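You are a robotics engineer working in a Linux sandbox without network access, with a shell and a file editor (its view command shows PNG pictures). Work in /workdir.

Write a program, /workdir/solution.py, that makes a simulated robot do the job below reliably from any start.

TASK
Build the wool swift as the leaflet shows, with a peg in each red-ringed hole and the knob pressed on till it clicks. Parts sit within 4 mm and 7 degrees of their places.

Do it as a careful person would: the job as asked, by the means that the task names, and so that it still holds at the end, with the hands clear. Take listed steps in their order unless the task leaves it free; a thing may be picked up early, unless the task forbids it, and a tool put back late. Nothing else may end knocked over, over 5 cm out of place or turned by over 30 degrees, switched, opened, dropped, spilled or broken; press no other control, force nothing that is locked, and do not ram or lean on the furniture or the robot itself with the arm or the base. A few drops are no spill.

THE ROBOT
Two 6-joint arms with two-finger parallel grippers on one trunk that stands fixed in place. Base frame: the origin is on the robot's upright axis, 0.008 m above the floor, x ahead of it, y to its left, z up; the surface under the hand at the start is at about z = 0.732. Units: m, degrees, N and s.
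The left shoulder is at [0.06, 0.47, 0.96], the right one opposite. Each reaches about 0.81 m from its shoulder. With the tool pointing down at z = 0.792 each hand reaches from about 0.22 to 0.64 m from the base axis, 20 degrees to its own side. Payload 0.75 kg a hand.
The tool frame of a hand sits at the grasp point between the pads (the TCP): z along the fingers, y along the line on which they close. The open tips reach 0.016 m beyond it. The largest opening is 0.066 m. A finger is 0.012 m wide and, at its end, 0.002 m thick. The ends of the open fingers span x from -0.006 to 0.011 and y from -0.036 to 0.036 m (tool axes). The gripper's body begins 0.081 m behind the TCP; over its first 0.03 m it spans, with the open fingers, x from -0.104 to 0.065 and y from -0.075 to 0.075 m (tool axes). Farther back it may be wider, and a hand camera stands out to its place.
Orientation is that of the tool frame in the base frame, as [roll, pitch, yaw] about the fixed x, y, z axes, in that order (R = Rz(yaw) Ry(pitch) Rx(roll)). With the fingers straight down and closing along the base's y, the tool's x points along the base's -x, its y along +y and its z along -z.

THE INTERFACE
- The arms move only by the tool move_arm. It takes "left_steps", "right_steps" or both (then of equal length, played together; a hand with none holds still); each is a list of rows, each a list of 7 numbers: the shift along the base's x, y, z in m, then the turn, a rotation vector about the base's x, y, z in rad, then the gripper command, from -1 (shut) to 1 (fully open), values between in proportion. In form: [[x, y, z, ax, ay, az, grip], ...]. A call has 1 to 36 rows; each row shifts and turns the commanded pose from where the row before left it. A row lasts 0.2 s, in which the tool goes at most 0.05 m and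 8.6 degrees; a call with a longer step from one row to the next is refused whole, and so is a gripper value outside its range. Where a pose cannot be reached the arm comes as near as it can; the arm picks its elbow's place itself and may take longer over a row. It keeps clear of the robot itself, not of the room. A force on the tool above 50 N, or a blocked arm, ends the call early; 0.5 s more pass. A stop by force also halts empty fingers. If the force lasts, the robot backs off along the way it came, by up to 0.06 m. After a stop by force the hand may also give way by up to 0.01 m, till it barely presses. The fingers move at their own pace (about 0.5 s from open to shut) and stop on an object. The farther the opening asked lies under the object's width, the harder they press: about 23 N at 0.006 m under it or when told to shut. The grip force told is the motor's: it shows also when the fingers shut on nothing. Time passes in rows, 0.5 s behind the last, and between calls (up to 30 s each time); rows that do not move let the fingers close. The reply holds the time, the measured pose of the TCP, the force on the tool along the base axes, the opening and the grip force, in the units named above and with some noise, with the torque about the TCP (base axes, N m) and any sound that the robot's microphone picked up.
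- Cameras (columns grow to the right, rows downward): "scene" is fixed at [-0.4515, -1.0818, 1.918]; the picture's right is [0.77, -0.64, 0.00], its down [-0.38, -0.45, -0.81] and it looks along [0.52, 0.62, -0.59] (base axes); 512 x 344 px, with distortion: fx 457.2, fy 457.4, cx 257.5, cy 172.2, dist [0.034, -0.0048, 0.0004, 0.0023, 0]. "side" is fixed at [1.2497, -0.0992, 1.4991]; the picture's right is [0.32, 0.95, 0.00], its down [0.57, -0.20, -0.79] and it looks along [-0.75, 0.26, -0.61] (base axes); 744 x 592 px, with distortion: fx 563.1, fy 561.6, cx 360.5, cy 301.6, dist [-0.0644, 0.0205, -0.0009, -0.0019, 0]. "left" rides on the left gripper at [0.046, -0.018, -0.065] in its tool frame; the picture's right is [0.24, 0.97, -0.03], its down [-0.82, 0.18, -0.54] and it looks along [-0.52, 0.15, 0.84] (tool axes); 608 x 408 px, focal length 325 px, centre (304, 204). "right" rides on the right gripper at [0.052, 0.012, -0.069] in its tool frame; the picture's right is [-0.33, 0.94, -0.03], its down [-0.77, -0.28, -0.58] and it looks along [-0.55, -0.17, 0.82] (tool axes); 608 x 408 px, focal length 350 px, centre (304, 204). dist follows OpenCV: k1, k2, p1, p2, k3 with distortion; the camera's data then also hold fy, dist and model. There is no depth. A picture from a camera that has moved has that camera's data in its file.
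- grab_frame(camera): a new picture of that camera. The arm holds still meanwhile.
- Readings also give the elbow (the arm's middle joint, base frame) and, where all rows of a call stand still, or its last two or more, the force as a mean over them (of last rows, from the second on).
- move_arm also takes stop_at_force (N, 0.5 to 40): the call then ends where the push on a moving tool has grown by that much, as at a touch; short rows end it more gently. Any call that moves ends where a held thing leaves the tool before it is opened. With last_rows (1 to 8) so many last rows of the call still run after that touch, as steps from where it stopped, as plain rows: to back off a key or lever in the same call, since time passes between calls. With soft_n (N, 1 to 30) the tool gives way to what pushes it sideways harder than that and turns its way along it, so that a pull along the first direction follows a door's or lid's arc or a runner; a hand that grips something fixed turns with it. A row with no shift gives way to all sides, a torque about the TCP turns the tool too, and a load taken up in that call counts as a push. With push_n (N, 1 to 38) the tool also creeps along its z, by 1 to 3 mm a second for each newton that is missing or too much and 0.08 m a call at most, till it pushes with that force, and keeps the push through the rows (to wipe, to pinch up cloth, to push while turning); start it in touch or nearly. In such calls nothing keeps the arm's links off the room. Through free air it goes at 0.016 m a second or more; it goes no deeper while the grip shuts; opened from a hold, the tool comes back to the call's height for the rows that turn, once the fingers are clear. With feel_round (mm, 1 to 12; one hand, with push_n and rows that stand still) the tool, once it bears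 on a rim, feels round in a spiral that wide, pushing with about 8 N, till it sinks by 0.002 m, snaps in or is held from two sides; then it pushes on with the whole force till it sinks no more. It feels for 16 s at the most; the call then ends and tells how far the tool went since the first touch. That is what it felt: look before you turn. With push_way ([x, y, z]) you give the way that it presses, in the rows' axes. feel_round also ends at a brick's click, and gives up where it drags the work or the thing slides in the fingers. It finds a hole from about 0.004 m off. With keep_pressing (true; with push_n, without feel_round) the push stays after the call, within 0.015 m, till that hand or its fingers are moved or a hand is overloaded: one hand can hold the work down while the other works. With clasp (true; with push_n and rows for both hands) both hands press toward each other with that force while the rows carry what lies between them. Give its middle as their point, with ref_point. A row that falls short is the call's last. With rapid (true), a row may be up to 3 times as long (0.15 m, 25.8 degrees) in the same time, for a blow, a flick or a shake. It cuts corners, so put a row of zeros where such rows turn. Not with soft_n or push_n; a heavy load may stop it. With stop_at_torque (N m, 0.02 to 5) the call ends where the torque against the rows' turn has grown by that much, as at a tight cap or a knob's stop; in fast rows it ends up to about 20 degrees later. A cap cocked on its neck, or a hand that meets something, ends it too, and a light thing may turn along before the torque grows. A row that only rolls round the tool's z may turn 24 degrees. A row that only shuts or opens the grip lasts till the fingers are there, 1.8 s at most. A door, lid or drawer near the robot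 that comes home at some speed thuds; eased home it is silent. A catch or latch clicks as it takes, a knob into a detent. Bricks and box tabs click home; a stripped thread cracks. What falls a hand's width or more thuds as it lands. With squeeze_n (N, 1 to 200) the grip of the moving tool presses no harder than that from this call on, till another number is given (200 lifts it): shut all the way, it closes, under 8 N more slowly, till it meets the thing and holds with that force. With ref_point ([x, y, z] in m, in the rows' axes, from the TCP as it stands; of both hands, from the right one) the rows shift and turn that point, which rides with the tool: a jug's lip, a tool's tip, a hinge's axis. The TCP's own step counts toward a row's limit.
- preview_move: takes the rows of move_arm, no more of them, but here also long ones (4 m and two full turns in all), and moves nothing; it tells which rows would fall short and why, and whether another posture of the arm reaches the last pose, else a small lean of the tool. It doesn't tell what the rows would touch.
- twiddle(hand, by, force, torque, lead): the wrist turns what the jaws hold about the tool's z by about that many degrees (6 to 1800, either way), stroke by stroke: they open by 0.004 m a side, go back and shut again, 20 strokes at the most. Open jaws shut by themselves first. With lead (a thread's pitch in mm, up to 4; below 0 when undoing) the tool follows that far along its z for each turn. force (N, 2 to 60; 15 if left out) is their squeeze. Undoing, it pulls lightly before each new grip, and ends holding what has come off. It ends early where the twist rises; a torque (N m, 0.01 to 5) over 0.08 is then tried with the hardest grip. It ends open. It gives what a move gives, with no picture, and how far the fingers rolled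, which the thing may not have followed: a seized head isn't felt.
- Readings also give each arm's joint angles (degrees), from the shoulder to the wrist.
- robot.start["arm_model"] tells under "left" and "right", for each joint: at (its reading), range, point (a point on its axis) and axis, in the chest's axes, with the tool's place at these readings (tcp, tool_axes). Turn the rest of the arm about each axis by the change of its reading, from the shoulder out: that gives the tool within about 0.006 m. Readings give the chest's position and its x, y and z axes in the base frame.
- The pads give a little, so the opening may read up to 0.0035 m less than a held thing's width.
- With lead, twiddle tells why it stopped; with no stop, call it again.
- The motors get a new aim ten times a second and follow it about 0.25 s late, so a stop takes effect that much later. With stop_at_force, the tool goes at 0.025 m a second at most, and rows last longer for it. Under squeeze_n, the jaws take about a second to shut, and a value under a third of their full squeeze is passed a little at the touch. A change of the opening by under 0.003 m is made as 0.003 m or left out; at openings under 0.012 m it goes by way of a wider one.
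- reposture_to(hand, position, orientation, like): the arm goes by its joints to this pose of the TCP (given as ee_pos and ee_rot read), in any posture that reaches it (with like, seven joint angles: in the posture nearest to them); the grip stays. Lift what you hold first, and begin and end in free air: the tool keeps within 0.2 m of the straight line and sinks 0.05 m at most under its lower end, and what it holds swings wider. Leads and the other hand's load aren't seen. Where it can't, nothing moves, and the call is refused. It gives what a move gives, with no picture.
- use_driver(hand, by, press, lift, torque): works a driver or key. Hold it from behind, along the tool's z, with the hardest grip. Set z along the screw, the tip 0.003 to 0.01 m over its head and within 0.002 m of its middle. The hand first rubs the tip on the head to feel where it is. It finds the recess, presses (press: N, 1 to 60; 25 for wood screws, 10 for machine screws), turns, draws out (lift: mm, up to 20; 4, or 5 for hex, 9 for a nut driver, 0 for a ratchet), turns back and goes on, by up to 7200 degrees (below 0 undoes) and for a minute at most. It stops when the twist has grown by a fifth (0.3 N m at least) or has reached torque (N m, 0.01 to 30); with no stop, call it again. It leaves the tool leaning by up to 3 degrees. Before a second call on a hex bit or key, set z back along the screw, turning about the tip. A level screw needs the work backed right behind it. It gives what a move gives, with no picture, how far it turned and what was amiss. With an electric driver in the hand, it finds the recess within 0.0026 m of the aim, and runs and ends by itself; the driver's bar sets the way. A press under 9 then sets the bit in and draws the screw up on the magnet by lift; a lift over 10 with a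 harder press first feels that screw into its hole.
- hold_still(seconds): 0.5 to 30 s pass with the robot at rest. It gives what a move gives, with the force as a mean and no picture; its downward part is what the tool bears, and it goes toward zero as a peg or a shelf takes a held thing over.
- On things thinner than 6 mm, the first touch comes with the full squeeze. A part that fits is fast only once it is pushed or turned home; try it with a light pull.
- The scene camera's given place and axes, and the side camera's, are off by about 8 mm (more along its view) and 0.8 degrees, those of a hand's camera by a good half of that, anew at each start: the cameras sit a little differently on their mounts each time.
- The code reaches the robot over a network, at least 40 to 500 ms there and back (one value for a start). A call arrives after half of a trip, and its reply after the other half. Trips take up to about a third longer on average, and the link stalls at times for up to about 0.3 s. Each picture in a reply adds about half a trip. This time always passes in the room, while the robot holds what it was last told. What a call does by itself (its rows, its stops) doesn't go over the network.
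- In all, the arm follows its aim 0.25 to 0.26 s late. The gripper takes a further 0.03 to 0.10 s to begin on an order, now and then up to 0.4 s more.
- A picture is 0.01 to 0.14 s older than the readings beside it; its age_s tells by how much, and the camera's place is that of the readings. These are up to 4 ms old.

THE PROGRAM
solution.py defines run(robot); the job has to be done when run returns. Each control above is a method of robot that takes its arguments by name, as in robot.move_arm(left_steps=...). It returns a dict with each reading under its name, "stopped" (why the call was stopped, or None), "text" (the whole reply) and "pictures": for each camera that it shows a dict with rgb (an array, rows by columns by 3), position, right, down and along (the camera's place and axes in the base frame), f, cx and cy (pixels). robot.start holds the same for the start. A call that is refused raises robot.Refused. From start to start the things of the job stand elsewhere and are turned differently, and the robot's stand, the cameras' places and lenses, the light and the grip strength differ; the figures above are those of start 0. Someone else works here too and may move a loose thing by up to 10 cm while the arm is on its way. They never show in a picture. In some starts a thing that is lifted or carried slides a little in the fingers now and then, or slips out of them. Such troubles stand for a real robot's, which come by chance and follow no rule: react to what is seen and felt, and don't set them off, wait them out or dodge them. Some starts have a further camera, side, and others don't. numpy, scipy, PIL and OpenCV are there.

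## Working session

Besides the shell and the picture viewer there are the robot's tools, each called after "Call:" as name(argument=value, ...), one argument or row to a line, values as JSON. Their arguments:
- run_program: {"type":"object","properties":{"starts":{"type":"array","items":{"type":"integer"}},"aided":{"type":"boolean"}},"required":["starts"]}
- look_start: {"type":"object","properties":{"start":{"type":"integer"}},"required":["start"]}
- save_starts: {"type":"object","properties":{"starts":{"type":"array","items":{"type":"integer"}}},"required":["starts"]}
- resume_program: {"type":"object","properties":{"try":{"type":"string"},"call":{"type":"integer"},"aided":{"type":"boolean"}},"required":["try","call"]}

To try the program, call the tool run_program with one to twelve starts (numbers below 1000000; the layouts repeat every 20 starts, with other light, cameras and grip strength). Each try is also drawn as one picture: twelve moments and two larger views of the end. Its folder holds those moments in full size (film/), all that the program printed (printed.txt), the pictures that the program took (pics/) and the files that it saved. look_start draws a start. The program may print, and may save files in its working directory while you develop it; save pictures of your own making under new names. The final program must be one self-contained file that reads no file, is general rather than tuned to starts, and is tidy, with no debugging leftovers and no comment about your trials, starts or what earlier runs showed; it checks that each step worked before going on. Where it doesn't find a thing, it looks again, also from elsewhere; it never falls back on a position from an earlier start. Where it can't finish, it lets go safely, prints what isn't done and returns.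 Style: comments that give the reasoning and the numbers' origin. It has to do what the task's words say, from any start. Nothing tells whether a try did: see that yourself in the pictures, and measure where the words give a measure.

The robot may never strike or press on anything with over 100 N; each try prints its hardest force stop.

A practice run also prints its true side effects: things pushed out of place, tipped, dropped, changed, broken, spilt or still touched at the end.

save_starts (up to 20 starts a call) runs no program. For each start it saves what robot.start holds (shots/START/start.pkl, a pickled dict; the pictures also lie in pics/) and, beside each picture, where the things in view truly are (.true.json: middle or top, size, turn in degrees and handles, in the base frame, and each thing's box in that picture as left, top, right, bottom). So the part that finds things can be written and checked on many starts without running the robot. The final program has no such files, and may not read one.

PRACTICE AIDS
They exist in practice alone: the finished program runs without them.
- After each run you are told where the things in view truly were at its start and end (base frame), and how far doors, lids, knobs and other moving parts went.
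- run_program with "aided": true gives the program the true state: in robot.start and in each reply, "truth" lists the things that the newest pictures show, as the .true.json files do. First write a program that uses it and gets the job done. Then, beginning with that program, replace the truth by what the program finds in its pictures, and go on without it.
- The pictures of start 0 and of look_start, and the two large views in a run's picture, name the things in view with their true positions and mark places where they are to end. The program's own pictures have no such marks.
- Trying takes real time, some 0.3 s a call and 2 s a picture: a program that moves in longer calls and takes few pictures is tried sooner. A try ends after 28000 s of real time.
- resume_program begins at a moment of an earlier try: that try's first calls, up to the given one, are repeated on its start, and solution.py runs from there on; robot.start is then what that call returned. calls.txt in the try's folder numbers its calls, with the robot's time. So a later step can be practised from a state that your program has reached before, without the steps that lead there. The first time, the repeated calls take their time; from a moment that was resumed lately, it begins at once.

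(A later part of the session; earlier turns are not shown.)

```bash
cd /workdir && wc -l src/* && cat src/00_head.py src/10_shape.py
```

```text
  110 src/00_head.py
  183 src/10_shape.py
  223 src/20_arm.py
   95 src/30_view.py
  107 src/35_calib.py
  116 src/40_fit.py
   90 src/45_search.py
  113 src/50_part.py
  262 src/60_bench.py
  308 src/70_build.py
 1607 total
"""Builds the wool swift: foot, cross foot, spindle, bush, light arm, dark arm, knob, four pegs.

The readings of the arms are degrees off and the holes leave about a millimetre, so the program first
calibrates both arms and hand cameras on the grain of the board's felt. It then finds the parts by fitting
their shapes to the edges in the pictures. Each part is looked at again before it is gripped, in the fingers
over its seat, and after it is let go; a step that did not work is done again from wherever the part lies.

Units are metres and radians; poses are 4 x 4 matrices in the base frame.
"""
import contextlib
import functools
import itertools

import cv2
import numpy as np
from scipy.spatial import ConvexHull
from scipy.spatial.transform import Rotation

MM = 0.001
DEG = np.pi / 180
UP = np.array([0.0, 0.0, 1.0])


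class Setback(Exception):
    """A step went wrong in a way that a fresh look and another try may mend."""


# ---------------------------------------------------------------- geometry

def rot(vector):
    """Rotation matrix of a rotation vector."""
    return cv2.Rodrigues(np.asarray(vector, float))[0]


def rotvec(matrix):
    return Rotation.from_matrix(matrix).as_rotvec()


def rot_x(angle):
    return rot([angle, 0, 0])


def rot_y(angle):
    return rot([0, angle, 0])


def rot_z(angle):
    return rot([0, 0, angle])


def pose(position=(0, 0, 0), axes=None):
    result = np.eye(4)
    result[:3, 3] = position
    if axes is not None:
        result[:3, :3] = axes
    return result


def inverse(frame):
    return pose(-frame[:3, 3] @ frame[:3, :3], frame[:3, :3].T)


def apply(frame, points):
    return np.asarray(points) @ frame[:3, :3].T + frame[:3, 3]


def shifted(frame, shift):
    return pose(frame[:3, 3] + shift, frame[:3, :3])


def moved(frame, twist):
    """The frame shifted along and turned about its own axes."""
    return frame @ pose(twist[:3], rot(twist[3:6]))


def twist_between(start, end):
    """The twist for which moved(start, twist) is end."""
    step = inverse(start) @ end
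    return np.r_[step[:3, 3], rotvec(step[:3, :3])]


def norm(vectors):
    return np.sqrt(np.sum(np.square(vectors), axis=-1))


def unit(vectors):
    return vectors / np.maximum(norm(vectors), 1e-12)[..., None]


def bearing(vector):
    return np.arctan2(vector[1], vector[0])


def wrap(angle, period=2 * np.pi):
    return (angle + period / 2) % period - period / 2


def tilt_of(frame):
    return np.arccos(np.clip(frame[2, 2], -1, 1))


def blur(image, sigma):
    return cv2.GaussianBlur(image, (0, 0), sigma)


def vertex_offset(before, peak, after):
    """Where a parabola through three equally spaced values has its top, from the middle one."""
    return 0.5 * (before - after) / np.minimum(before + after - 2 * peak, -1e-9)


# ---------------------------------------------------------------- shapes

class Shape:
    """A rigid thing: convex solids, which hide and obstruct, and short pieces of edge to seek in pictures.

    Solids are given by their corners and edges as (middle, span, normal of one face, normal of the other), in mm.
    """

    def __init__(self, solids, edges=(), scale=1.0, spacing=6):
        hulls = [ConvexHull(np.array(corners, float)) for corners in solids]
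        size = scale * MM
        self.planes = [np.unique(hull.equations.round(5), axis=0) * [1, 1, 1, size] for hull in hulls]
        self.corners = np.concatenate([hull.points for hull in hulls]) * size
        self.low, self.high = self.corners.min(0), self.corners.max(0)
        self.middle = (self.low + self.high) / 2
        self.skin = np.concatenate([surface_points(hull, spacing) for hull in hulls]) * size
        self.edges = np.reshape(edges, (-1, 4, 3)) * np.array([size, size, 1, 1])[:, None]

    def outline(self, eye):
        """Middles and spans of the edges that show from here: silhouettes, and creases sharper than 40 degrees."""
        middles, spans, one, other = self.edges.transpose(1, 0, 2)
        faces_one, faces_other = np.sum((eye - middles) * one, 1) > 0, np.sum((eye - middles) * other, 1) > 0
        sharp = np.sum(one * other, 1) < np.cos(40 * DEG)
        shows = (faces_one != faces_other) | (faces_one & sharp)
        return middles[shows], spans[shows]

    def hides(self, points, eye, margin):
        """For each point, whether a solid, grown by the margin, cuts the line from it to the eye."""
        hidden = np.zeros(len(points), bool)
        for planes in self.planes:
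            near, far = (ends @ planes[:, :3].T + planes[:, 3] - margin for ends in (points, eye))
            cut = near / (near - far + 1e-12)
            enters, leaves = np.where(near > 0, cut, 0).max(1), np.where(far > 0, cut, 1).min(1)
            hidden |= (enters < leaves) & ~np.any((near > 0) & (far > 0), 1)
        return hidden

    def contains(self, points):
        return np.any([np.all(points @ planes[:, :3].T + planes[:, 3] < 0, 1) for planes in self.planes], 0)

    def distance(self, points, enough):
        """How near the nearest point comes (below 0: inside); no more than is enough."""
        points = points[np.all((points > self.low - enough) & (points < self.high + enough), 1)]
        return min((points @ planes[:, :3].T + planes[:, 3]).max(1).min(initial=enough) for planes in self.planes)


def surface_points(hull, spacing):
    points = [hull.points]
    for triangle in hull.points[hull.simplices]:
        count = int(1.5 * norm(triangle - np.roll(triangle, 1, 0)).max() / spacing) + 1
        i, j = np.triu_indices(count + 1)
        points.append(np.c_[i, j - i, count - j] @ triangle / count)
    points = np.concatenate(points)
    _, firsts = np.unique(np.round(points / spacing), axis=0, return_index=True)
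    return points[np.union1d(firsts, hull.vertices)]


def box(low, high):
    return list(itertools.product(*zip(low, high)))


def straight_edge(start, end, one, other, piece=9):
    start, end = np.array(start, float), np.array(end, float)
    count = int(norm(end - start) / piece) + 1
    span = (end - start) / count
    return [(start + (k + 0.5) * span, span, one, other) for k in range(count)]


def box_edges(low, high, piece=9):
    edges = []
    for along, a, b in ((0, 1, 2), (1, 2, 0), (2, 0, 1)):
        for sign_a, sign_b in itertools.product((-1, 1), repeat=2):
            one, other = sign_a * np.eye(3)[a], sign_b * np.eye(3)[b]
            start = np.where(one + other > 0, high, low)
            edges += straight_edge(start, np.where(np.arange(3) == along, high, start), one, other, piece)
    return edges


def spokes(count, phase=0.0):
    angles = (np.arange(count) + phase) * 2 * np.pi / count
    return np.c_[np.cos(angles), np.sin(angles), np.zeros(count)]


def rim_edge(middle, diameter, facing):
    """A hole's rim or a painted ring, on a face that looks up (1) or down (-1)."""
    return [(middle + out * diameter / 2, np.cross(UP, out) * diameter / 4, facing * UP, np.zeros(3))
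            for out in spokes(10)]


def turned_shape(profile, scale, bore=0):
    """A part from the lathe, by its (radius, height) from the bottom up, with the bore that goes through it."""
    profile = np.array([(0, profile[0][1]), *profile, (0, profile[-1][1])], float)
    normals = unit(np.diff(profile, axis=0)) @ [[0, -1], [1, 0]]

    def at(flat, out):
        return flat[0] * out + flat[1] * UP

    edges = []
    for corner, below, above in zip(profile[1:], normals, normals[1:]):
        count = 12 + int(corner[0])
        for out in spokes(count):
            span = np.cross(UP, out) * 2 * np.pi * corner[0] / count
            edges.append((at(corner, out), span, at(below, out), at(above, out)))
    solids = []
    for start, end, normal in zip(profile, profile[1:], normals):
        if end[1] > start[1]:
            solids.append([at(flat, out) for flat in (start, end) for out in spokes(12)])
        if end[1] > start[1] + 2:
            for before, out, after in zip(spokes(36, -0.5), spokes(36), spokes(36, 0.5)):
                edges += straight_edge(at(start, out), at(end, out), at(normal, before), at(normal, after), 6)
    if bore:
        edges += rim_edge(0 * UP, bore, -1) + rim_edge(profile[-1, 1] * UP, bore, 1)
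    return Shape(solids, edges, scale)


def bar_shape(size, notch_up, scale, holes=(), rings=()):
    """A bar along x, lying on z = 0, with a half-lap notch a millimetre wider than itself and a hole in that."""
    length, width, height = size
    end, side, notch = length / 2, width / 2, width / 2 + 0.5
    web, mouth, facing = (0, height, 1) if notch_up else (height, 0, -1)
    halves = [((notch, -side, 0), (end, side, height)), ((-end, -side, 0), (-notch, side, height))]
    middle = (-notch, -side, min(web, height / 2)), (notch, side, max(web, height / 2))
    edges = [edge for part in (*halves, middle) for edge in box_edges(*part) if abs(abs(edge[0][0]) - notch) > 0.1]
    for x in (-notch, notch):
        wall = np.array([-np.sign(x), 0, 0])
        lip = x * (1 + 0.7 / notch)   # the middle of its chamfer
        edges += straight_edge((lip, -side, mouth - 0.7 * facing), (lip, side, mouth - 0.7 * facing), facing * UP, wall)
        edges += straight_edge((x, -side, height / 2), (x, side, height / 2), facing * UP, wall)
        for y in (-side, side):
            edges += straight_edge((x, y, height / 2), (x, y, mouth), (0, np.sign(y), 0), wall, 12)
    edges += rim_edge(height / 2 * UP, CENTRE_HOLE, facing) + rim_edge(web * UP, CENTRE_HOLE, -facing)
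    for x in holes:
        edges += rim_edge(np.array([x, 0, height - 0.6]), PEG_HOLE, 1)
    for x in rings:
        edges += rim_edge(np.array([x, 0, height]), RING, 1)
    return Shape([box(*part) for part in (*halves, middle)], edges, scale)


def board_shape(scale):
    """The felt board (z = 0 on the felt, y along it) with the pegs' rack and the spindle's block, which are fixed."""
    felt = np.r_[BOARD[:2] / 2 - BOARD_RIM, 0]
    stands = [((26, -368, 0), (143, -264, 12.5)), ((-94, -275, 0), (-57, -238, 22))]
    edges = [edge for edge in box_edges(-felt - UP, felt, 20) if edge[0][2] == 0]
    edges += [edge for stand in stands for edge in box_edges(*stand)]
    return Shape([box(*stand) for stand in stands], edges, scale)


# The kit's sizes in mm, measured in the hand cameras' pictures. One scale for them all is found on the spot.
BOARD, BOARD_RIM = np.array([360.0, 880.0, 10.0]), 6
FOOT, ARM = (220, 36, 24), (335, 30, 20)
PEG_HOLES = (-150, -113, -76, 76, 113, 150)
CENTRE_HOLE, PEG_HOLE, RING = 11.8, 10.2, 21   # diameters as they show, within the holes' chamfers
SPINDLE = [(4.4, 0), (5, 1), (5, 57.5), (3.25, 57.5), (3.25, 67.5), (2.4, 69)]
BUSH = [(19, 0.5), (19, 15.5)]
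KNOB = [(13.5, 0), (15, 2), (15, 16), (11.5, 21.5), (7, 24), (2, 25)]
PEG = [(3.7, 0), (4.35, 1), (4.35, 11.5), (7.8, 11.5), (7.6, 17), (6.4, 24), (6.4, 91), (9.3, 98), (8, 104), (3.5, 109)]

# The robot's own shapes. A finger's inner face is y = 0 at its tip; it tapers as its own camera shows. The hand's
# body is as described, but split into rails, bracket, cameras and wrist as the fixed cameras show them.
FINGER = Shape([box((-2, 0, 16.4), (8.3, 2.5, 16.4)) + box((-37, 8, -81), (28, 44, -81))])
HAND = Shape([box((-42, -77, -150), (42, 77, -80)), box((-118, -27, -160), (-42, 27, -84)),
              box((42, -45, -110), (68, 45, -62)), box((-38, -38, -238), (38, 38, -150))], spacing=14)
FOREARM_SHAPE = Shape([box((-35, -40, -30), (35, 40, 300))], spacing=30)
PLATFORM = Shape([box((-180, -600, 773), (183, 600, 835))]
                 + [box((-10, y - 70, 835), (130, y + 70, 1000)) for y in (-470, 470)], spacing=200)


def skin_of(bodies):
    """Points all over some bodies; a body is a shape with its pose."""
    return np.concatenate([apply(frame, shape.skin) for shape, frame in bodies])


def clearance(points, bodies, enough):
    return min((shape.distance(apply(inverse(frame), points), enough) for shape, frame in bodies), default=enough)


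def hidden_by(bodies, points, eye, margin):
    hidden = np.zeros(len(points), bool)
    for shape, frame in bodies:
        back = inverse(frame)
        hidden |= shape.hides(apply(back, points), apply(back, eye), margin)
    return hidden
```

```bash
cd /workdir && cat src/20_arm.py src/30_view.py
```

```text
# ---------------------------------------------------------------- the arms

# Link lengths as robot.start["arm_model"] gives them; its third joint is a dummy.
JOINTS = [0, 1, 3, 4, 5, 6]
UPPER_ARM = np.array([0.05955, 0.0, 0.3])
FOREARM = 0.3
WRIST_TO_TCP = 0.1997
# The part of the joints' ranges that keeps off a straight elbow and a straight wrist, and the part that is easy.
USABLE = np.array([[-120, -70, 28, -130, 10, -172], [120, 67, 168, 130, 122, 172]]) * DEG
EASY = np.array([[-80, -30, 70, -40, 35, -90], [80, 52, 140, 40, 100, 90]]) * DEG
FINGERS_DOWN = np.diag([-1.0, 1.0, -1.0])
FULL_OPENING = 0.066
MAX_ROWS = 36


def eased(rows, gentleness):
    """The shares of a way that are done after each of at least so many rows, starting and ending slowly."""
    share = np.linspace(0, 1, int(np.ceil(rows - 0.01)) + 1)[1:]
    return share - gentleness * np.sin(2 * np.pi * share) / (2 * np.pi)


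class Arm:
    """One arm: its kinematics, its calibration, and moves that make up for sag and friction."""

    def __init__(self, robot, name):
        self.robot, self.name = robot, name
        self.side = 1 if name == "left" else -1
        self.shoulder = np.array([0.06, 0.47 * self.side, 0.96])
        self.other = None                # the other arm
        self.trim = np.zeros(6)          # what the command needs beyond the model of sag and friction
        self.heading = np.zeros(6)       # which way each joint was last driven
        self.opening = FULL_OPENING
        self.held = None                 # the part in the fingers,
        self.hold = None                 # and its pose in the tool frame
        self.read(robot.start)
        self.mount = inverse(self.read_pose) @ told_camera_pose(robot.start["pictures"][name])
        self.set_errors(np.zeros(17))
        self.aim = self.joints.copy()
        self.command = self.forward(self.joints + self.lead(self.joints))

    def set_errors(self, errors):
        """Takes on a calibration: six joint zeros, the camera's twist on its mount, the base's shift and tilt."""
        self.errors, self.zero_error = errors, errors[:6]
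        self.camera = moved(self.mount, errors[6:12])
        self.base = moved(pose(self.shoulder), np.r_[errors[12:], 0]) @ pose(-self.shoulder)

    def read(self, reply):
        self.reply = reply
        axes = Rotation.from_euler("xyz", reply[self.name + "_ee_rot"], degrees=True).as_matrix()
        self.read_pose = pose(reply[self.name + "_ee_pos"], axes)
        # The pose is read ten times finer than the joint angles.
        joints = self.solve(self.read_pose)
        self.joints = np.array(reply[self.name + "_joint angles"])[JOINTS] * DEG if joints is None else joints
        self.gap = reply[self.name + "_finger_gap"]

    def links(self, joints):
        """Elbow, wrist and tool pose for these joint angles. The left arm's rolling joints are mirrored."""
        swing, shoulder, elbow, roll, pitch, spin = joints
        upper = rot_z(-self.side * swing) @ rot_y(shoulder)
        fore = upper @ rot_y(elbow)
        axes = fore @ rot_z(-self.side * roll) @ rot_y(pitch) @ rot_z(-self.side * spin)
        elbow_at = self.shoulder + upper @ UPPER_ARM
        wrist_at = elbow_at + fore[:, 2] * FOREARM
        return elbow_at, wrist_at, pose(wrist_at + axes[:, 2] * WRIST_TO_TCP, axes)

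    def forward(self, joints):
        return self.links(joints)[2]

    def solve(self, tool):
        """Joint angles for a tool pose (elbow up, wrist bent down), or None if it is out of reach."""
        wrist = tool[:3, 3] - tool[:3, 2] * WRIST_TO_TCP - self.shoulder
        distance, upper = norm(wrist), norm(UPPER_ARM)
        if not 0.1 < distance < upper + FOREARM:
            return None
        crank = np.arctan2(UPPER_ARM[0], UPPER_ARM[2])
        bend = np.arccos((distance ** 2 - upper ** 2 - FOREARM ** 2) / (2 * upper * FOREARM))
        shoulder = (np.arctan2(norm(wrist[:2]), wrist[2]) - crank
                    - np.arctan2(FOREARM * np.sin(bend), upper + FOREARM * np.cos(bend)))
        swing = bearing(wrist)
        rest = (rot_z(swing) @ rot_y(shoulder + bend + crank)).T @ tool[:3, :3]
        roll, spin = np.arctan2(rest[1, 2], rest[0, 2]), np.arctan2(rest[2, 1], -rest[2, 0])
        return np.array([-self.side * swing, shoulder, bend + crank, -self.side * roll, tilt_of(rest),
                         -self.side * spin])

    def tool_at(self, joints):
        """The true pose of the tool when the joints read these angles."""
        return self.base @ self.forward(joints + self.zero_error)

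    @property
    def tool(self):
        return self.tool_at(self.joints)

    def joints_for(self, tool):
        """What the joints read with the tool at a true pose, or None if that is beyond their usable ranges."""
        joints = self.solve(inverse(self.base) @ tool)
        if joints is None:
            return None
        joints -= self.zero_error
        return joints if np.all((joints > USABLE[0]) & (joints < USABLE[1])) else None

    def strain(self, tool):
        """How awkward a tool pose is: 0 if easy, infinite if it leaves a joint no room for corrections."""
        joints = self.joints_for(tool)
        if joints is None:
            return np.inf
        excess = np.maximum(((joints - EASY) / (USABLE - EASY)).max(0), 0)
        return excess @ excess if excess.max() < 0.85 else np.inf

    def bodies(self, joints, opening):
        """Both fingers, the hand and the forearm."""
        elbow, wrist, tool = self.links(joints + self.zero_error)
        tool = self.base @ tool
        finger = pose([0, opening / 2, 0])
        forearm = rot_z(bearing(wrist - self.shoulder)) @ rot_y(joints[1] + joints[2])
        return [(FINGER, tool @ finger), (FINGER, tool @ np.diag([1, -1, 1, 1]) @ finger), (HAND, tool),
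                (FOREARM_SHAPE, pose(elbow, forearm))]

    def laden(self, joints):
        """The arm's bodies with what it holds."""
        load = [(self.held.shape, self.tool_at(joints) @ self.hold)] if self.held else []
        return self.bodies(joints, max(self.gap, self.opening)) + load

    def lead(self, joints):
        """How far the command has to lie beyond the joint angles that the arm is to come to rest at.

        Measured on this robot: gravity pulls shoulder, elbow and wrist below their command, and friction leaves
        a dead band on either side, which at the shoulder grows with the reach (2.3 degrees wide at 0.55 m).
        """
        reach = norm(self.forward(joints)[:2, 3] - self.shoulder[:2])
        band = np.clip(3.0 * (reach - 0.22), 0.2, 1.1)
        sag = np.array([0, 0.2 - band, -0.42, 0, -0.35, 0])
        return (sag + self.heading * np.array([0.08, band, 0.3, 0.1, 0.15, 0.1])) * DEG

    def row_to(self, joints):
        """The rows that take the command to where the joints read these angles."""
        step = joints - self.aim
        self.heading = np.clip(self.heading + step / (0.12 * DEG), -1, 1)
        self.aim = joints
        target = self.forward(joints + self.lead(joints) + self.trim)
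        twist = np.r_[target[:3, 3] - self.command[:3, 3], rotvec(target[:3, :3] @ self.command[:3, :3].T)]
        self.command = target
        count = int(max(norm(twist[:3]) / 0.048, norm(twist[3:]) / (8.3 * DEG))) + 1
        return [twist / count] * count

    def play(self, rows, **options):
        grip = 2 * self.opening / FULL_OPENING - 1
        for first in range(0, len(rows), MAX_ROWS):
            steps = [[*map(float, row), float(grip)] for row in rows[first:first + MAX_ROWS]]
            self.read(self.robot.move_arm(**{self.name + "_steps": steps}, **options))
            if self.reply["stopped"]:
                self.restart()
                raise Setback(f"the {self.name} arm was stopped: {self.reply['stopped']}")

    def restart(self):
        """After a stop the robot goes on from where the arm stands."""
        self.aim, self.command = self.joints.copy(), self.read_pose.copy()
        self.trim, self.heading = np.zeros(6), np.zeros(6)

    def follow(self, *ways):
        """Goes along ways of joint angles, one set to a row. The arm lags by a row, so it waits at the corners."""
        rows = []
        for way in filter(len, ways):
            rows += [row for joints in way for row in self.row_to(joints)] + [np.zeros(6)]
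        self.play(rows)

    def line(self, start, end, step=0.02):
        """The straight way between two true tool poses, slow near its ends, or None if it leaves the reach."""
        twist = twist_between(start, end)
        shares = eased(max(norm(twist[:3]) / step, norm(twist[3:]) / (6 * DEG)), 0.7)
        way = [self.joints_for(moved(start, twist * share)) for share in shares]
        return None if any(joints is None for joints in way) else way

    def swing(self, start, end, step=0.035):
        """The way between two sets of joint angles when all joints turn evenly."""
        tools = [self.forward(joints) for joints in np.linspace(start, end, 7)]
        twists = np.array([twist_between(a, b) for a, b in zip(tools, tools[1:])])
        shares = eased(6 * max(norm(twists[:, :3]).max() / step, norm(twists[:, 3:]).max() / (6.5 * DEG)), 0.25)
        return [start + (end - start) * share for share in shares]

    def glide(self, goal, step=0.012):
        way = self.line(self.tool_at(self.aim), goal, step)
        if way is None:
            raise Setback(f"the {self.name} arm cannot reach there")
        self.follow(way)

    def miss(self, goal, point):
        """From where a point of the tool frame is to where it would be with the tool at the goal."""
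        return apply(goal, point) - apply(self.tool, point)

    def nudge(self, goal, point):
        """One correcting move that brings a point of the tool frame to where the goal pose has it.

        The joints stick and slip by about a millimetre, the wrist's by half a degree, so not all six coordinates
        can be met. What counts is the point's place in plan; its height and the tool's turn count less.
        """
        def error(tool):
            return np.r_[apply(goal, point) - apply(tool, point), rotvec(goal[:3, :3] @ tool[:3, :3].T)]

        now = error(self.tool)
        slope = np.array([now - error(self.tool_at(self.joints + d)) for d in 1e-4 * np.eye(6)]).T / 1e-4
        weight = 1 / np.array([0.3 * MM, 0.3 * MM, 0.8 * MM, 0.7 * DEG, 0.7 * DEG, 0.7 * DEG])
        slope, now = slope * weight[:, None], now * weight
        change = np.linalg.solve(slope.T @ slope + np.eye(6) / DEG ** 2, slope.T @ now)
        # What the last move left undone is partly chance and partly a lasting error: learn half of it.
        self.trim += 0.5 * np.clip(self.aim - self.joints, -DEG, DEG)
        self.aim = self.joints.copy()
        self.play(self.row_to(self.joints + change))

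    def settle(self, goal, point=(0, 0, 0), within=0.8 * MM, height_within=1.5 * MM, tries=10):
        """Nudges the tool till the point is at its place; tells whether it got there."""
        for _ in range(tries):
            miss = self.miss(goal, point)
            if norm(miss[:2]) < within and abs(miss[2]) < height_within:
                return True
            self.nudge(goal, point)
        return False

    def set_opening(self, opening, **options):
        """Moves the fingers alone; they may take 0.5 s to begin and as long again to get there."""
        self.opening = float(np.clip(opening, 0, FULL_OPENING))
        self.play([np.zeros(6)] * 4, **options)


# ---------------------------------------------------------------- pictures

def told_camera_pose(picture):
    axes = np.array([picture["right"], picture["down"], picture["along"]]).T
    return pose(picture["position"], Rotation.from_matrix(axes).as_matrix())


class View:
    """A picture of a hand camera with the pose that it was taken from."""

    def __init__(self, arm):
        picture = arm.robot.grab_frame(camera=arm.name)["pictures"][arm.name]
        self.arm = arm
        self.rgb = np.ascontiguousarray(picture["rgb"], np.uint8)
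        self.focal = picture["f"]
        self.centre = np.array([picture["cx"], picture["cy"]]) - 0.5   # counted from the first pixel's middle
        self.size = np.array(self.rgb.shape[1::-1])
        # The camera's told place and the tool's reading have noise of their own, so take their mean.
        told = told_camera_pose(picture) @ inverse(arm.mount)
        self.joints = arm.solve(moved(arm.read_pose, twist_between(arm.read_pose, told) / 2))
        self.stance = [(each, each.joints, each.gap) for each in (arm, arm.other)]
        self.place()

    def place(self):
        self.pose = self.arm.tool_at(self.joints) @ self.arm.camera
        self.eye = self.pose[:3, 3]

    def project(self, points):
        local = (points - self.eye) @ self.pose[:3, :3]
        return local[..., :2] / np.maximum(local[..., 2:], 1e-4) * self.focal + self.centre

    def rays(self, pixels):
        flat = (pixels - self.centre) / self.focal
        return np.concatenate([flat, np.ones_like(flat[..., :1])], -1) @ self.pose[:3, :3].T

    def on_level(self, pixels, height):
        rays = self.rays(pixels)
        return self.eye + rays * (height - self.eye[2]) / rays[..., 2:]

    def from_above(self, image, grid):
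        """An image of this view as it lies on a level grid."""
        corner = grid[0, 0]
        plane = self.pose[:3, :3].T @ np.c_[grid[0, 1] - corner, grid[1, 0] - corner, corner - self.eye]
        lens = np.r_[np.c_[self.focal * np.eye(2), self.centre], [UP]]
        flat = cv2.warpPerspective(image, lens @ plane, grid.shape[1::-1], flags=cv2.INTER_LINEAR | cv2.WARP_INVERSE_MAP)
        return flat

    def frames(self, pixels, margin=2):
        return np.all((pixels > margin) & (pixels < self.size - 1 - margin), axis=-1)

    def screens(self):
        """What of the robot may be in the way: this hand's fingers and the other arm."""
        own, other = [arm.bodies(joints, gap) for arm, joints, gap in self.stance]
        return own[:2] + other

    def unscreened(self):
        """1 where the picture shows something else than the robot."""
        pixels = np.stack(np.meshgrid(*[np.arange(3.5, side, 8) for side in self.size]), -1)
        hidden = hidden_by(self.screens, self.eye + 0.5 * self.rays(pixels.reshape(-1, 2)), self.eye, 3 * MM)
        return np.kron(~hidden.reshape(pixels.shape[:2]), np.ones((8, 8))).astype(np.float32)

    def shows(self, points, others=()):
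        """Which points are in the picture and hidden neither by the robot nor by these other bodies."""
        seen = self.frames(self.project(points))
        for bodies, margin in ((self.screens, 2 * MM), (others, -0.6 * MM)):
            if seen.any():
                seen[seen] = ~hidden_by(bodies, points[seen], self.eye, margin)
        return seen

    def tones(self):
        """Brightness, red against green, yellow against blue. Hue tells things apart better than shading does."""
        mix = np.float32([[0.33, 0.33, 0.33], [1.5, -1.5, 0], [0.5, 0.5, -1]])
        return blur(self.rgb.astype(np.float32) @ mix.T, 0.8)

    def felt(self):
        """1 where the picture is green like the felt, whose sheen leaves only a faint tint."""
        red, green, blue = cv2.split(blur(self.rgb.astype(np.float32), 2.5))
        return ((green > 1.02 * red) & (green > 1.02 * blue) & (green > 45)).astype(np.float32)


def sample(image, pixels, method=cv2.INTER_LINEAR, border=cv2.BORDER_CONSTANT):
    """The image at a two-dimensional array of pixel places."""
    pixels = np.clip(pixels, -9, 9999).astype(np.float32)
    return cv2.remap(image, pixels, None, method, borderMode=border)


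def level_grid(low, high, step, height):
    """Points of a level plane, x along the rows and y along the columns."""
    x, y = np.meshgrid(np.arange(low[0], high[0], step), np.arange(low[1], high[1], step), indexing="ij")
    return np.stack([x, y, np.full_like(x, height)], -1)
```

```bash
cd /workdir && cat src/50_part.py src/60_bench.py
```

```text
# ---------------------------------------------------------------- the kit

PAD = np.array([2.5, 0, 7]) * MM   # the middle of the fingers' pads in the tool frame


def grip_at(point, lean, bite=0.0):
    """The tool's pose in a part's frame: pads at a point, leaning about the line on which they close."""
    return pose(point, rot_y(-lean) @ FINGERS_DOWN) @ pose(-PAD - bite * UP)


def levelled(frame):
    return pose(frame[:3, 3], rot_z(bearing(frame[:3, 1]) - np.pi / 2))


class Part:
    """A part of the kit. Its frame has z up as it sits in the swift, from the middle of its underside."""

    def __init__(self, name, shape, width):
        self.name, self.shape = name, shape
        self.width = width                   # between the fingers
        self.height = shape.high[2]
        self.pose = None
        self.mounted = False

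    @property
    def body(self):
        return self.shape, self.pose

    @property
    def middle(self):
        return apply(self.pose, self.shape.middle)


class Bar(Part):
    """A foot or an arm."""

    turns = (0, np.pi)                       # the turns about its z that leave it the same
    plays = (18 * MM, 12 * MM, 7 * MM)       # how much wider than it the fingers may open, if there is room

    def __init__(self, name, size, notch_up, scale, holes=()):
        self.make_shape = functools.partial(bar_shape, size, notch_up, scale, holes)
        super().__init__(name, self.make_shape(), size[1] * scale * MM)

    def grips(self):
        """Costs and grips: as near the middle as the crossing bar lets the fingers be."""
        for beside, side, lean in itertools.product((16, 26, 45), (-1, 1), range(-40, 41, 10)):
            point = [side * (self.width / 2 + beside * MM), 0, self.height / 2 + 4 * MM]
            yield (beside / 30) ** 2 + (lean / 45) ** 2, grip_at(point, lean * DEG)

    def candidates(self, search, level, count, fallen):
        turns = np.arange(0, np.pi, 4.5 * MM / self.shape.high[0])
        return search.lying(self.shape, pose(level * UP), turns, count)

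    def tidied(self, frame):
        return frame

    def may_look(self, colour):
        """Wood is warm in colour or burnt out to white, never green."""
        red, green, blue = colour
        return red > 0.97 * green and red > blue


class Round(Part):
    """The spindle, the bush, the knob or a peg."""

    turns = np.arange(0, 360, 15) * DEG
    plays = (20 * MM, 14 * MM)

    def __init__(self, name, profile, scale, grip_heights, may_look, bore=0):
        self.profile, self.grip_heights = np.array(profile) * scale * MM, np.array(grip_heights) * MM
        self.may_look, self.reversible = may_look, bore > 0
        super().__init__(name, turned_shape(profile, scale, bore), 2 * self.radius_at(self.grip_heights[0]))

    def radius_at(self, height):
        return np.interp(height, self.profile[:, 1], self.profile[:, 0])

    def grips(self):
        """Costs and grips. A little lean shows the part's tip to the camera; a rod that lies takes fingertips."""
        bites = (0, 5, 8.5) if tilt_of(self.pose) > 45 * DEG else (0,)
        for (rank, height), bite, lean in itertools.product(enumerate(self.grip_heights), bites, range(-60, 61, 10)):
            yield 0.2 * rank + 0.2 * bite + ((lean - 15) / 45) ** 2, grip_at(height * UP, lean * DEG, bite * MM)

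    def candidates(self, search, level, count, fallen):
        if self.reversible:
            found = search.lying(self.shape, pose(level * UP), [0], count)
        else:
            ribs = [(self.radius_at(z), z) for z in self.height * np.array([0.38, 0.5, 0.62, 0.78, 0.92])]
            found = search.standing(pose(level * UP), ribs[:5 if self.height > 2 * self.width else 3], count)
        if fallen:
            rest = pose((level + self.width / 2) * UP, rot_y(np.pi / 2)) @ pose(-self.shape.middle)
            found += search.lying(self.shape, rest, np.arange(0, 2 * np.pi, 7 * MM / self.height), count)
        return found

    def tidied(self, frame):
        """The same pose with y level, as the grips need it, and a bush the right way up."""
        if self.reversible and frame[2, 2] < 0:
            frame = frame @ pose(self.height * UP, rot_x(np.pi))
        return frame @ pose(axes=rot_z(bearing(frame[2, :2])))


def is_red(colour):
    return colour[0] > 1.7 * max(colour[1:])


def is_pale(colour):
    return min(colour) > 0.6 * max(colour)


def is_yellowish(colour):
    red, green, blue = colour
    return red > 1.1 * blue and 0.58 * red < green < 1.03 * red


# ---------------------------------------------------------------- the bench: what is where, and getting about

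# Poses for the first look round, varied so that every joint's error shows. The TCP's x, its y to the arm's own
# side, its height over the table, then the lean outward, the lean sideways and the spin in degrees.
SURVEY = [(0.33, 0.30, 0.30, -20, 0, 0), (0.24, 0.33, 0.22, -15, 10, 60), (0.42, 0.35, 0.26, -25, -10, 80),
          (0.50, 0.33, 0.22, -15, 0, 10), (0.52, 0.28, 0.26, 5, 10, -70), (0.40, 0.24, 0.20, -15, -12, -50),
          (0.27, 0.16, 0.24, -15, 0, 30), (0.42, 0.12, 0.27, 0, 12, 70), (0.33, 0.03, 0.22, -5, 0, 10),
          (0.38, -0.03, 0.17, 25, 0, 45), (0.44, 0.02, 0.19, 25, -10, -40), (0.46, 0.06, 0.18, 20, 5, 110),
          (0.36, 0.02, 0.17, 10, 10, -85), (0.45, 0.05, 0.18, 30, 0, 0)]
REST = (0.32, 0.38, 0.24, -5, 0, 0)
TABLE_HEIGHT = 0.75   # roughly, as described; the felt's own height comes from the calibration
SEEN = 0.27           # the support from which a part counts as seen: right fits get 0.35 to 0.75, wrong ones 0.1


def survey_pose(arm, x, y, height, lean, side_lean, spin):
    place = np.array([x, y * arm.side, TABLE_HEIGHT + height])
    axes = rot_z(bearing(place - arm.shoulder)) @ rot_y(-lean * DEG) @ rot_x(arm.side * side_lean * DEG)
    return pose(place, axes @ rot_z(arm.side * spin * DEG) @ FINGERS_DOWN)


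def cheapest(options, further_cost=lambda option: 0):
    """The cheapest of (cost, option) pairs. The further cost is slow, so it is asked only where it can matter."""
    least, best = np.inf, None
    for cost, option in sorted(options, key=lambda pair: pair[0]):
        if cost >= least:
            break
        cost += further_cost(option)
        if cost < least:
            least, best = cost, option
    return least, best


def spreads(shift, rise, roll, turn):
    """What a Fit lets a resting part do, from mm and degrees."""
    return [shift * MM, shift * MM, rise * MM, roll * DEG, min(roll, turn) * DEG, turn * DEG, 0]


class Bench:
    """The robot's knowledge of the board and the parts, and its ways of looking and moving among them."""

    def __init__(self, robot):
        self.arms = left, right = Arm(robot, "left"), Arm(robot, "right")
        left.other, right.other = right, left
        self.parts = []
        self.level = TABLE_HEIGHT                # of the felt
        self.board, self.scale = None, 1.0
        self.ground, self.fixtures, self.clutter = [], [(PLATFORM, np.eye(4))], []

    # ---- moving

    def bodies(self, without=None):
        """All that stands on the ground."""
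        absent = [without] + [arm.held for arm in self.arms]
        return self.fixtures + [part.body for part in self.parts if part.pose is not None and part not in absent]

    def travel(self, arm, goal, rise=0.0):
        """Takes the tool to a pose: up by at least the rise, across as low as is safe, and down."""
        obstacles = self.bodies() + self.ground
        other_arm = arm.other.laden(arm.other.joints)

        def is_free(joints, room):
            points = skin_of(arm.laden(joints))
            return clearance(points, obstacles, room) >= room and clearance(points, other_arm, 0.025) >= 0.025

        def climbs(start, least):
            for height in least + np.array([0, 0.02, 0.04, 0.07, 0.10, 0.14, 0.18]):
                way = arm.line(start, shifted(start, height * UP))
                if way is not None and is_free((way or [arm.joints_for(start)])[-1], 0.02):
                    yield height, [arm.joints_for(start)] + way

        def blocked(route):
            up, down = route
            return 0 if all(is_free(joints, 0.018) for joints in arm.swing(up[-1], down[-1], 0.02)) else np.inf

        pairs = itertools.product(climbs(arm.tool_at(arm.aim), rise), climbs(goal, 0))
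        height, route = cheapest([(a + b, (up, down)) for (a, up), (b, down) in pairs], blocked)
        if route is None:
            raise Setback(f"the {arm.name} arm has no free way")
        up, down = route
        arm.follow(up[1:], arm.swing(up[-1], down[-1]), down[-2::-1])

    def park(self, arm):
        rest = survey_pose(arm, *REST)
        if norm(arm.miss(rest, PAD)) > 0.04:
            self.travel(arm, rest)

    # ---- looking

    def look(self, points, earlier=(), arms=None, distance=0.16, keep_off=()):
        """A new view of some points, from another side than the earlier views and with little in the way."""
        centre = points.mean(0)
        points = points[::len(points) // 60 + 1]
        sights = [unit(centre - view.eye) for view in earlier]
        options = []
        for arm in arms or [arm for arm in self.arms if not arm.held]:
            camera, radial = arm.camera, bearing(centre - arm.shoulder)
            for turn, lean, side_lean in itertools.product(range(-90, 91, 30), range(-20, 56, 15), range(-40, 41, 20)):
                axes = rot_z(radial + turn * DEG) @ rot_y(-lean * DEG) @ rot_x(side_lean * DEG) @ FINGERS_DOWN
                # The fingers fill the picture's lower corners, so aim with its middle or its upper half.
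                for row, farther in itertools.product((-0.35, -0.05), (1, 1.25, 1.6)):
                    sight = axes @ camera[:3, :3] @ unit(np.array([0, row, 1]))
                    tool = pose(centre - sight * distance * farther - axes @ camera[:3, 3], axes)
                    sameness = sum(np.exp((sight @ other - 1) / 0.2) for other in sights)
                    options.append((arm.strain(tool) + 3 * sameness + 2 * farther + (sight[2] + 0.7) ** 2 * 4
                                    + norm(arm.miss(tool, PAD)), (arm, tool)))

        def hindrance(option):
            arm, tool = option
            own = arm.bodies(arm.joints_for(tool), FULL_OPENING)
            busy = arm.other.bodies(arm.other.joints, arm.other.gap) if arm.other.held else []
            load = arm.other.laden(arm.other.joints) if busy else []
            skin = skin_of(own)
            if clearance(skin, self.bodies() + self.ground + self.clutter + load + list(keep_off), 0.03) < 0.03:
                return np.inf
            eye = tool @ arm.camera
            local = apply(inverse(eye), points)
            outside = np.any(abs(local[:, :2]) > local[:, 2:] * [0.8, 0.55], 1)
            return 4 * np.mean(outside | hidden_by(own[:2] + busy + self.fixtures[:1], points, eye[:3, 3], 2 * MM))

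        cost, choice = cheapest(options, hindrance)
        if choice is None:
            raise Setback("there is no place to look from")
        arm, tool = choice
        arm.opening = FULL_OPENING
        self.make_way(arm, tool)
        self.travel(arm, tool)
        return View(arm)

    def make_way(self, arm, goal):
        """Parks the other arm if it is idle and near this one's way."""
        other = arm.other
        way = np.linspace(arm.joints, arm.joints_for(goal), 5)
        points = np.concatenate([skin_of(arm.laden(joints)) for joints in way])
        if not other.held and clearance(points, other.laden(other.joints), 0.06) < 0.06:
            self.park(other)

    def look_at(self, part, earlier=(), arms=None):
        distance = 0.14 + 0.25 * norm(part.shape.high - part.shape.low)
        return self.look(apply(part.pose, part.shape.skin), earlier, arms, distance)

    def fit(self, part, guess, views, spread):
        heading = guess[:3, 0] if tilt_of(guess) < 45 * DEG or isinstance(part, Bar) else guess[:3, 2]
        pivot = pose(apply(guess, part.shape.middle), rot_z(bearing(heading)))
        loads = [arm.laden(arm.joints)[-1] for arm in self.arms if arm.held]
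        return Fit(part.shape, guess, pivot, spread, views, self.bodies(part) + loads)

    def refit(self, part, views, spread=spreads(4, 2, 2, 3)):
        """Corrects a part's pose by these views; tells whether they show it near where it was thought to be."""
        fit = self.fit(part, part.pose, views, spread)
        trace("refit", part.name, "support", fit.support, fit.all_round, "moved", (apply(fit.pose, part.shape.middle) - part.middle) / MM, "tilt", tilt_of(fit.pose) / DEG, "doubt", fit.doubt(part.shape.middle) / MM, show=(views, part.shape, fit.pose))
        if fit.support > SEEN:
            part.pose = part.tidied(fit.pose)
        return fit.support > SEEN

    def colour_of(self, shape, frame, views, others):
        """The colour of what the views show at a shape's upper half."""
        points = apply(frame, shape.middle + 0.7 * (shape.skin - shape.middle))
        points = points[points[:, 2] >= np.percentile(points[:, 2], 65)]
        seen = [(view, points[view.shows(points, others)]) for view in views]
        colours = [sample(view.rgb, view.project(spots)[None])[0] for view, spots in seen if len(spots)]
        return np.median(np.concatenate(colours), 0) if colours else np.zeros(3)

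    # ---- finding

    def find(self, parts, search, levels, fallen=False):
        """Gives poses to as many of some like parts as a search shows at these levels; tells whether to all."""
        part = parts[0]
        for each in parts:
            each.pose = None
        fits = []
        for level in levels:
            for score, guess in part.candidates(search, level, len(parts) + 6, fallen):
                if self.is_vacant(part, guess, 0.5):
                    fit = self.fit(part, guess, search.views, spreads(3, 3, 6, 2))
                    colour = self.colour_of(part.shape, fit.pose, search.views, self.bodies())
                    trace("   candidate", part.name, guess[:3, 3].round(3), "score", score, "support", fit.support, fit.all_round, "tilt", tilt_of(fit.pose) / DEG, colour, part.may_look(colour)) if fit.support > 0.15 else 0
                    if fit.support > SEEN and part.may_look(colour):
                        fits.append(fit)
        for each in parts:
            _, best = cheapest((-fit.support, fit) for fit in fits if self.is_vacant(each, fit.pose, 0.1))
            if best is None:
                return False
            each.pose = each.tidied(best.pose)
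            trace("found", each.name, each.middle.round(3), "support", best.support, best.all_round, "tilt", tilt_of(each.pose) / DEG)
        return True

    def is_vacant(self, part, frame, share):
        """Whether no more than a share of the part would be inside other things at this pose."""
        points = apply(frame, part.shape.middle + 0.8 * (part.shape.skin - part.shape.middle))
        inside = [shape.contains(apply(inverse(at), points)) for shape, at in self.bodies(part)[len(self.fixtures):]]
        return not inside or np.any(inside, 0).mean() <= share

    def seek(self, part):
        """Finds a part that is not where it was: first round about there, then all over the board and beside it."""
        last, part.pose = part.pose, None
        levels = [self.level, self.level - BOARD[2] * self.scale * MM]
        everywhere = [apply(self.board, [x, y, 0]) for x, ys in ((-0.09, (-0.42, 0.48)), (0.11, (0.48, -0.42)))
                      for y in np.linspace(*ys, 7)]
        rounds = [everywhere] if last is None else [apply(last, part.shape.middle) + 0.08 * spokes(5), everywhere]
        views = []
        for spots in rounds:
            spots = np.c_[np.array(spots)[:, :2], np.full(len(spots), self.level)]
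            for spot in spots:
                with contextlib.suppress(Setback):
                    views.append(self.look(spot + 0.08 * spokes(12), views[-2:], distance=0.27))
            search = Search(views, spots.min(0)[:2] - 0.2, spots.max(0)[:2] + 0.2)
            if self.find([part], search, levels, fallen=True):
                return
        raise Setback(f"the {part.name} is nowhere to be seen")

    def survey(self):
        """Looks round with both hands, calibrates them, finds the board, and returns the views."""
        def visit(arm, *where):
            arm.follow(arm.swing(arm.aim, arm.solve(survey_pose(arm, *where))))

        for arm in self.arms:
            visit(arm, *SURVEY[0])
        views = []
        for ahead in (0.0, 0.05):
            for arm in self.arms:
                for x, *rest in SURVEY:
                    visit(arm, x + ahead, *rest)
                    views.append(View(arm))
                visit(arm, *REST)
            self.level, doubt = calibrate(self.arms, views, TABLE_HEIGHT)
            trace("level", self.level, "doubt", doubt / MM)
            if doubt < 0.5 * MM:
                self.find_board(views)
                return views
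        raise Setback("the arms could not be calibrated on the felt")

    def find_board(self, views):
        """The board's pose and the kit's scale: roughly from where the views are green, then by the edges."""
        grid = level_grid(*WORKSPACE, 3 * MM, self.level)
        green, seen = np.sum([[view.from_above(image, grid) * (norm(grid - view.eye) < 0.6)
                               for image in (view.felt() * view.unscreened, view.unscreened)] for view in views], 0)
        share = ((green - 0.5 * seen) / (seen + 1)).astype(np.float32)
        options = []
        for turn, scale in itertools.product(np.arange(-20, 21) * DEG, np.arange(0.9, 1.03, 0.02)):
            rows, columns = (BOARD[:2] - 2 * BOARD_RIM) * scale / 3
            middle = grid.mean((0, 1))
            turned = (grid - middle) @ rot_z(turn).T + middle
            upright = sample(share, (turned - grid[0, 0])[..., 1::-1] / (3 * MM))
            score = cv2.boxFilter(upright, -1, (round(columns), round(rows)), normalize=False,
                                  borderType=cv2.BORDER_CONSTANT)
            options.append((-score.max(), (pose(turned.reshape(-1, 3)[score.argmax()], rot_z(turn)), scale)))
        self.board, self.scale = cheapest(options)[1]
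        for _ in range(2):
            fit = Fit(board_shape(self.scale), self.board, self.board, [6 * MM, 8 * MM, 0, 0, 0, DEG, 0.015], views)
            trace("board", fit.pose[:3, 3], bearing(fit.pose[:3, 0]) / DEG, self.scale * fit.growth, "support", fit.support, fit.state)
            self.board, self.scale = fit.pose, self.scale * fit.growth
        if fit.support < SEEN:
            raise Setback("the board is not to be seen")
        half, thickness = BOARD[:2] / 2, BOARD[2]
        slabs = [box((*-half, -thickness), (*half, 0)), box((-400, -900, -50), (900, 900, -thickness))]
        self.ground = [(Shape(slabs, scale=self.scale, spacing=500), self.board)]
        self.fixtures.append((board_shape(self.scale), self.board))
        # What lies beyond the board is not the kit's and is not looked into: looks keep well above it.
        beyond = box((half[0] + 30, -900, 0), (900, 900, 120))
        self.clutter = [(Shape([beyond], scale=self.scale, spacing=500), self.board)]
```

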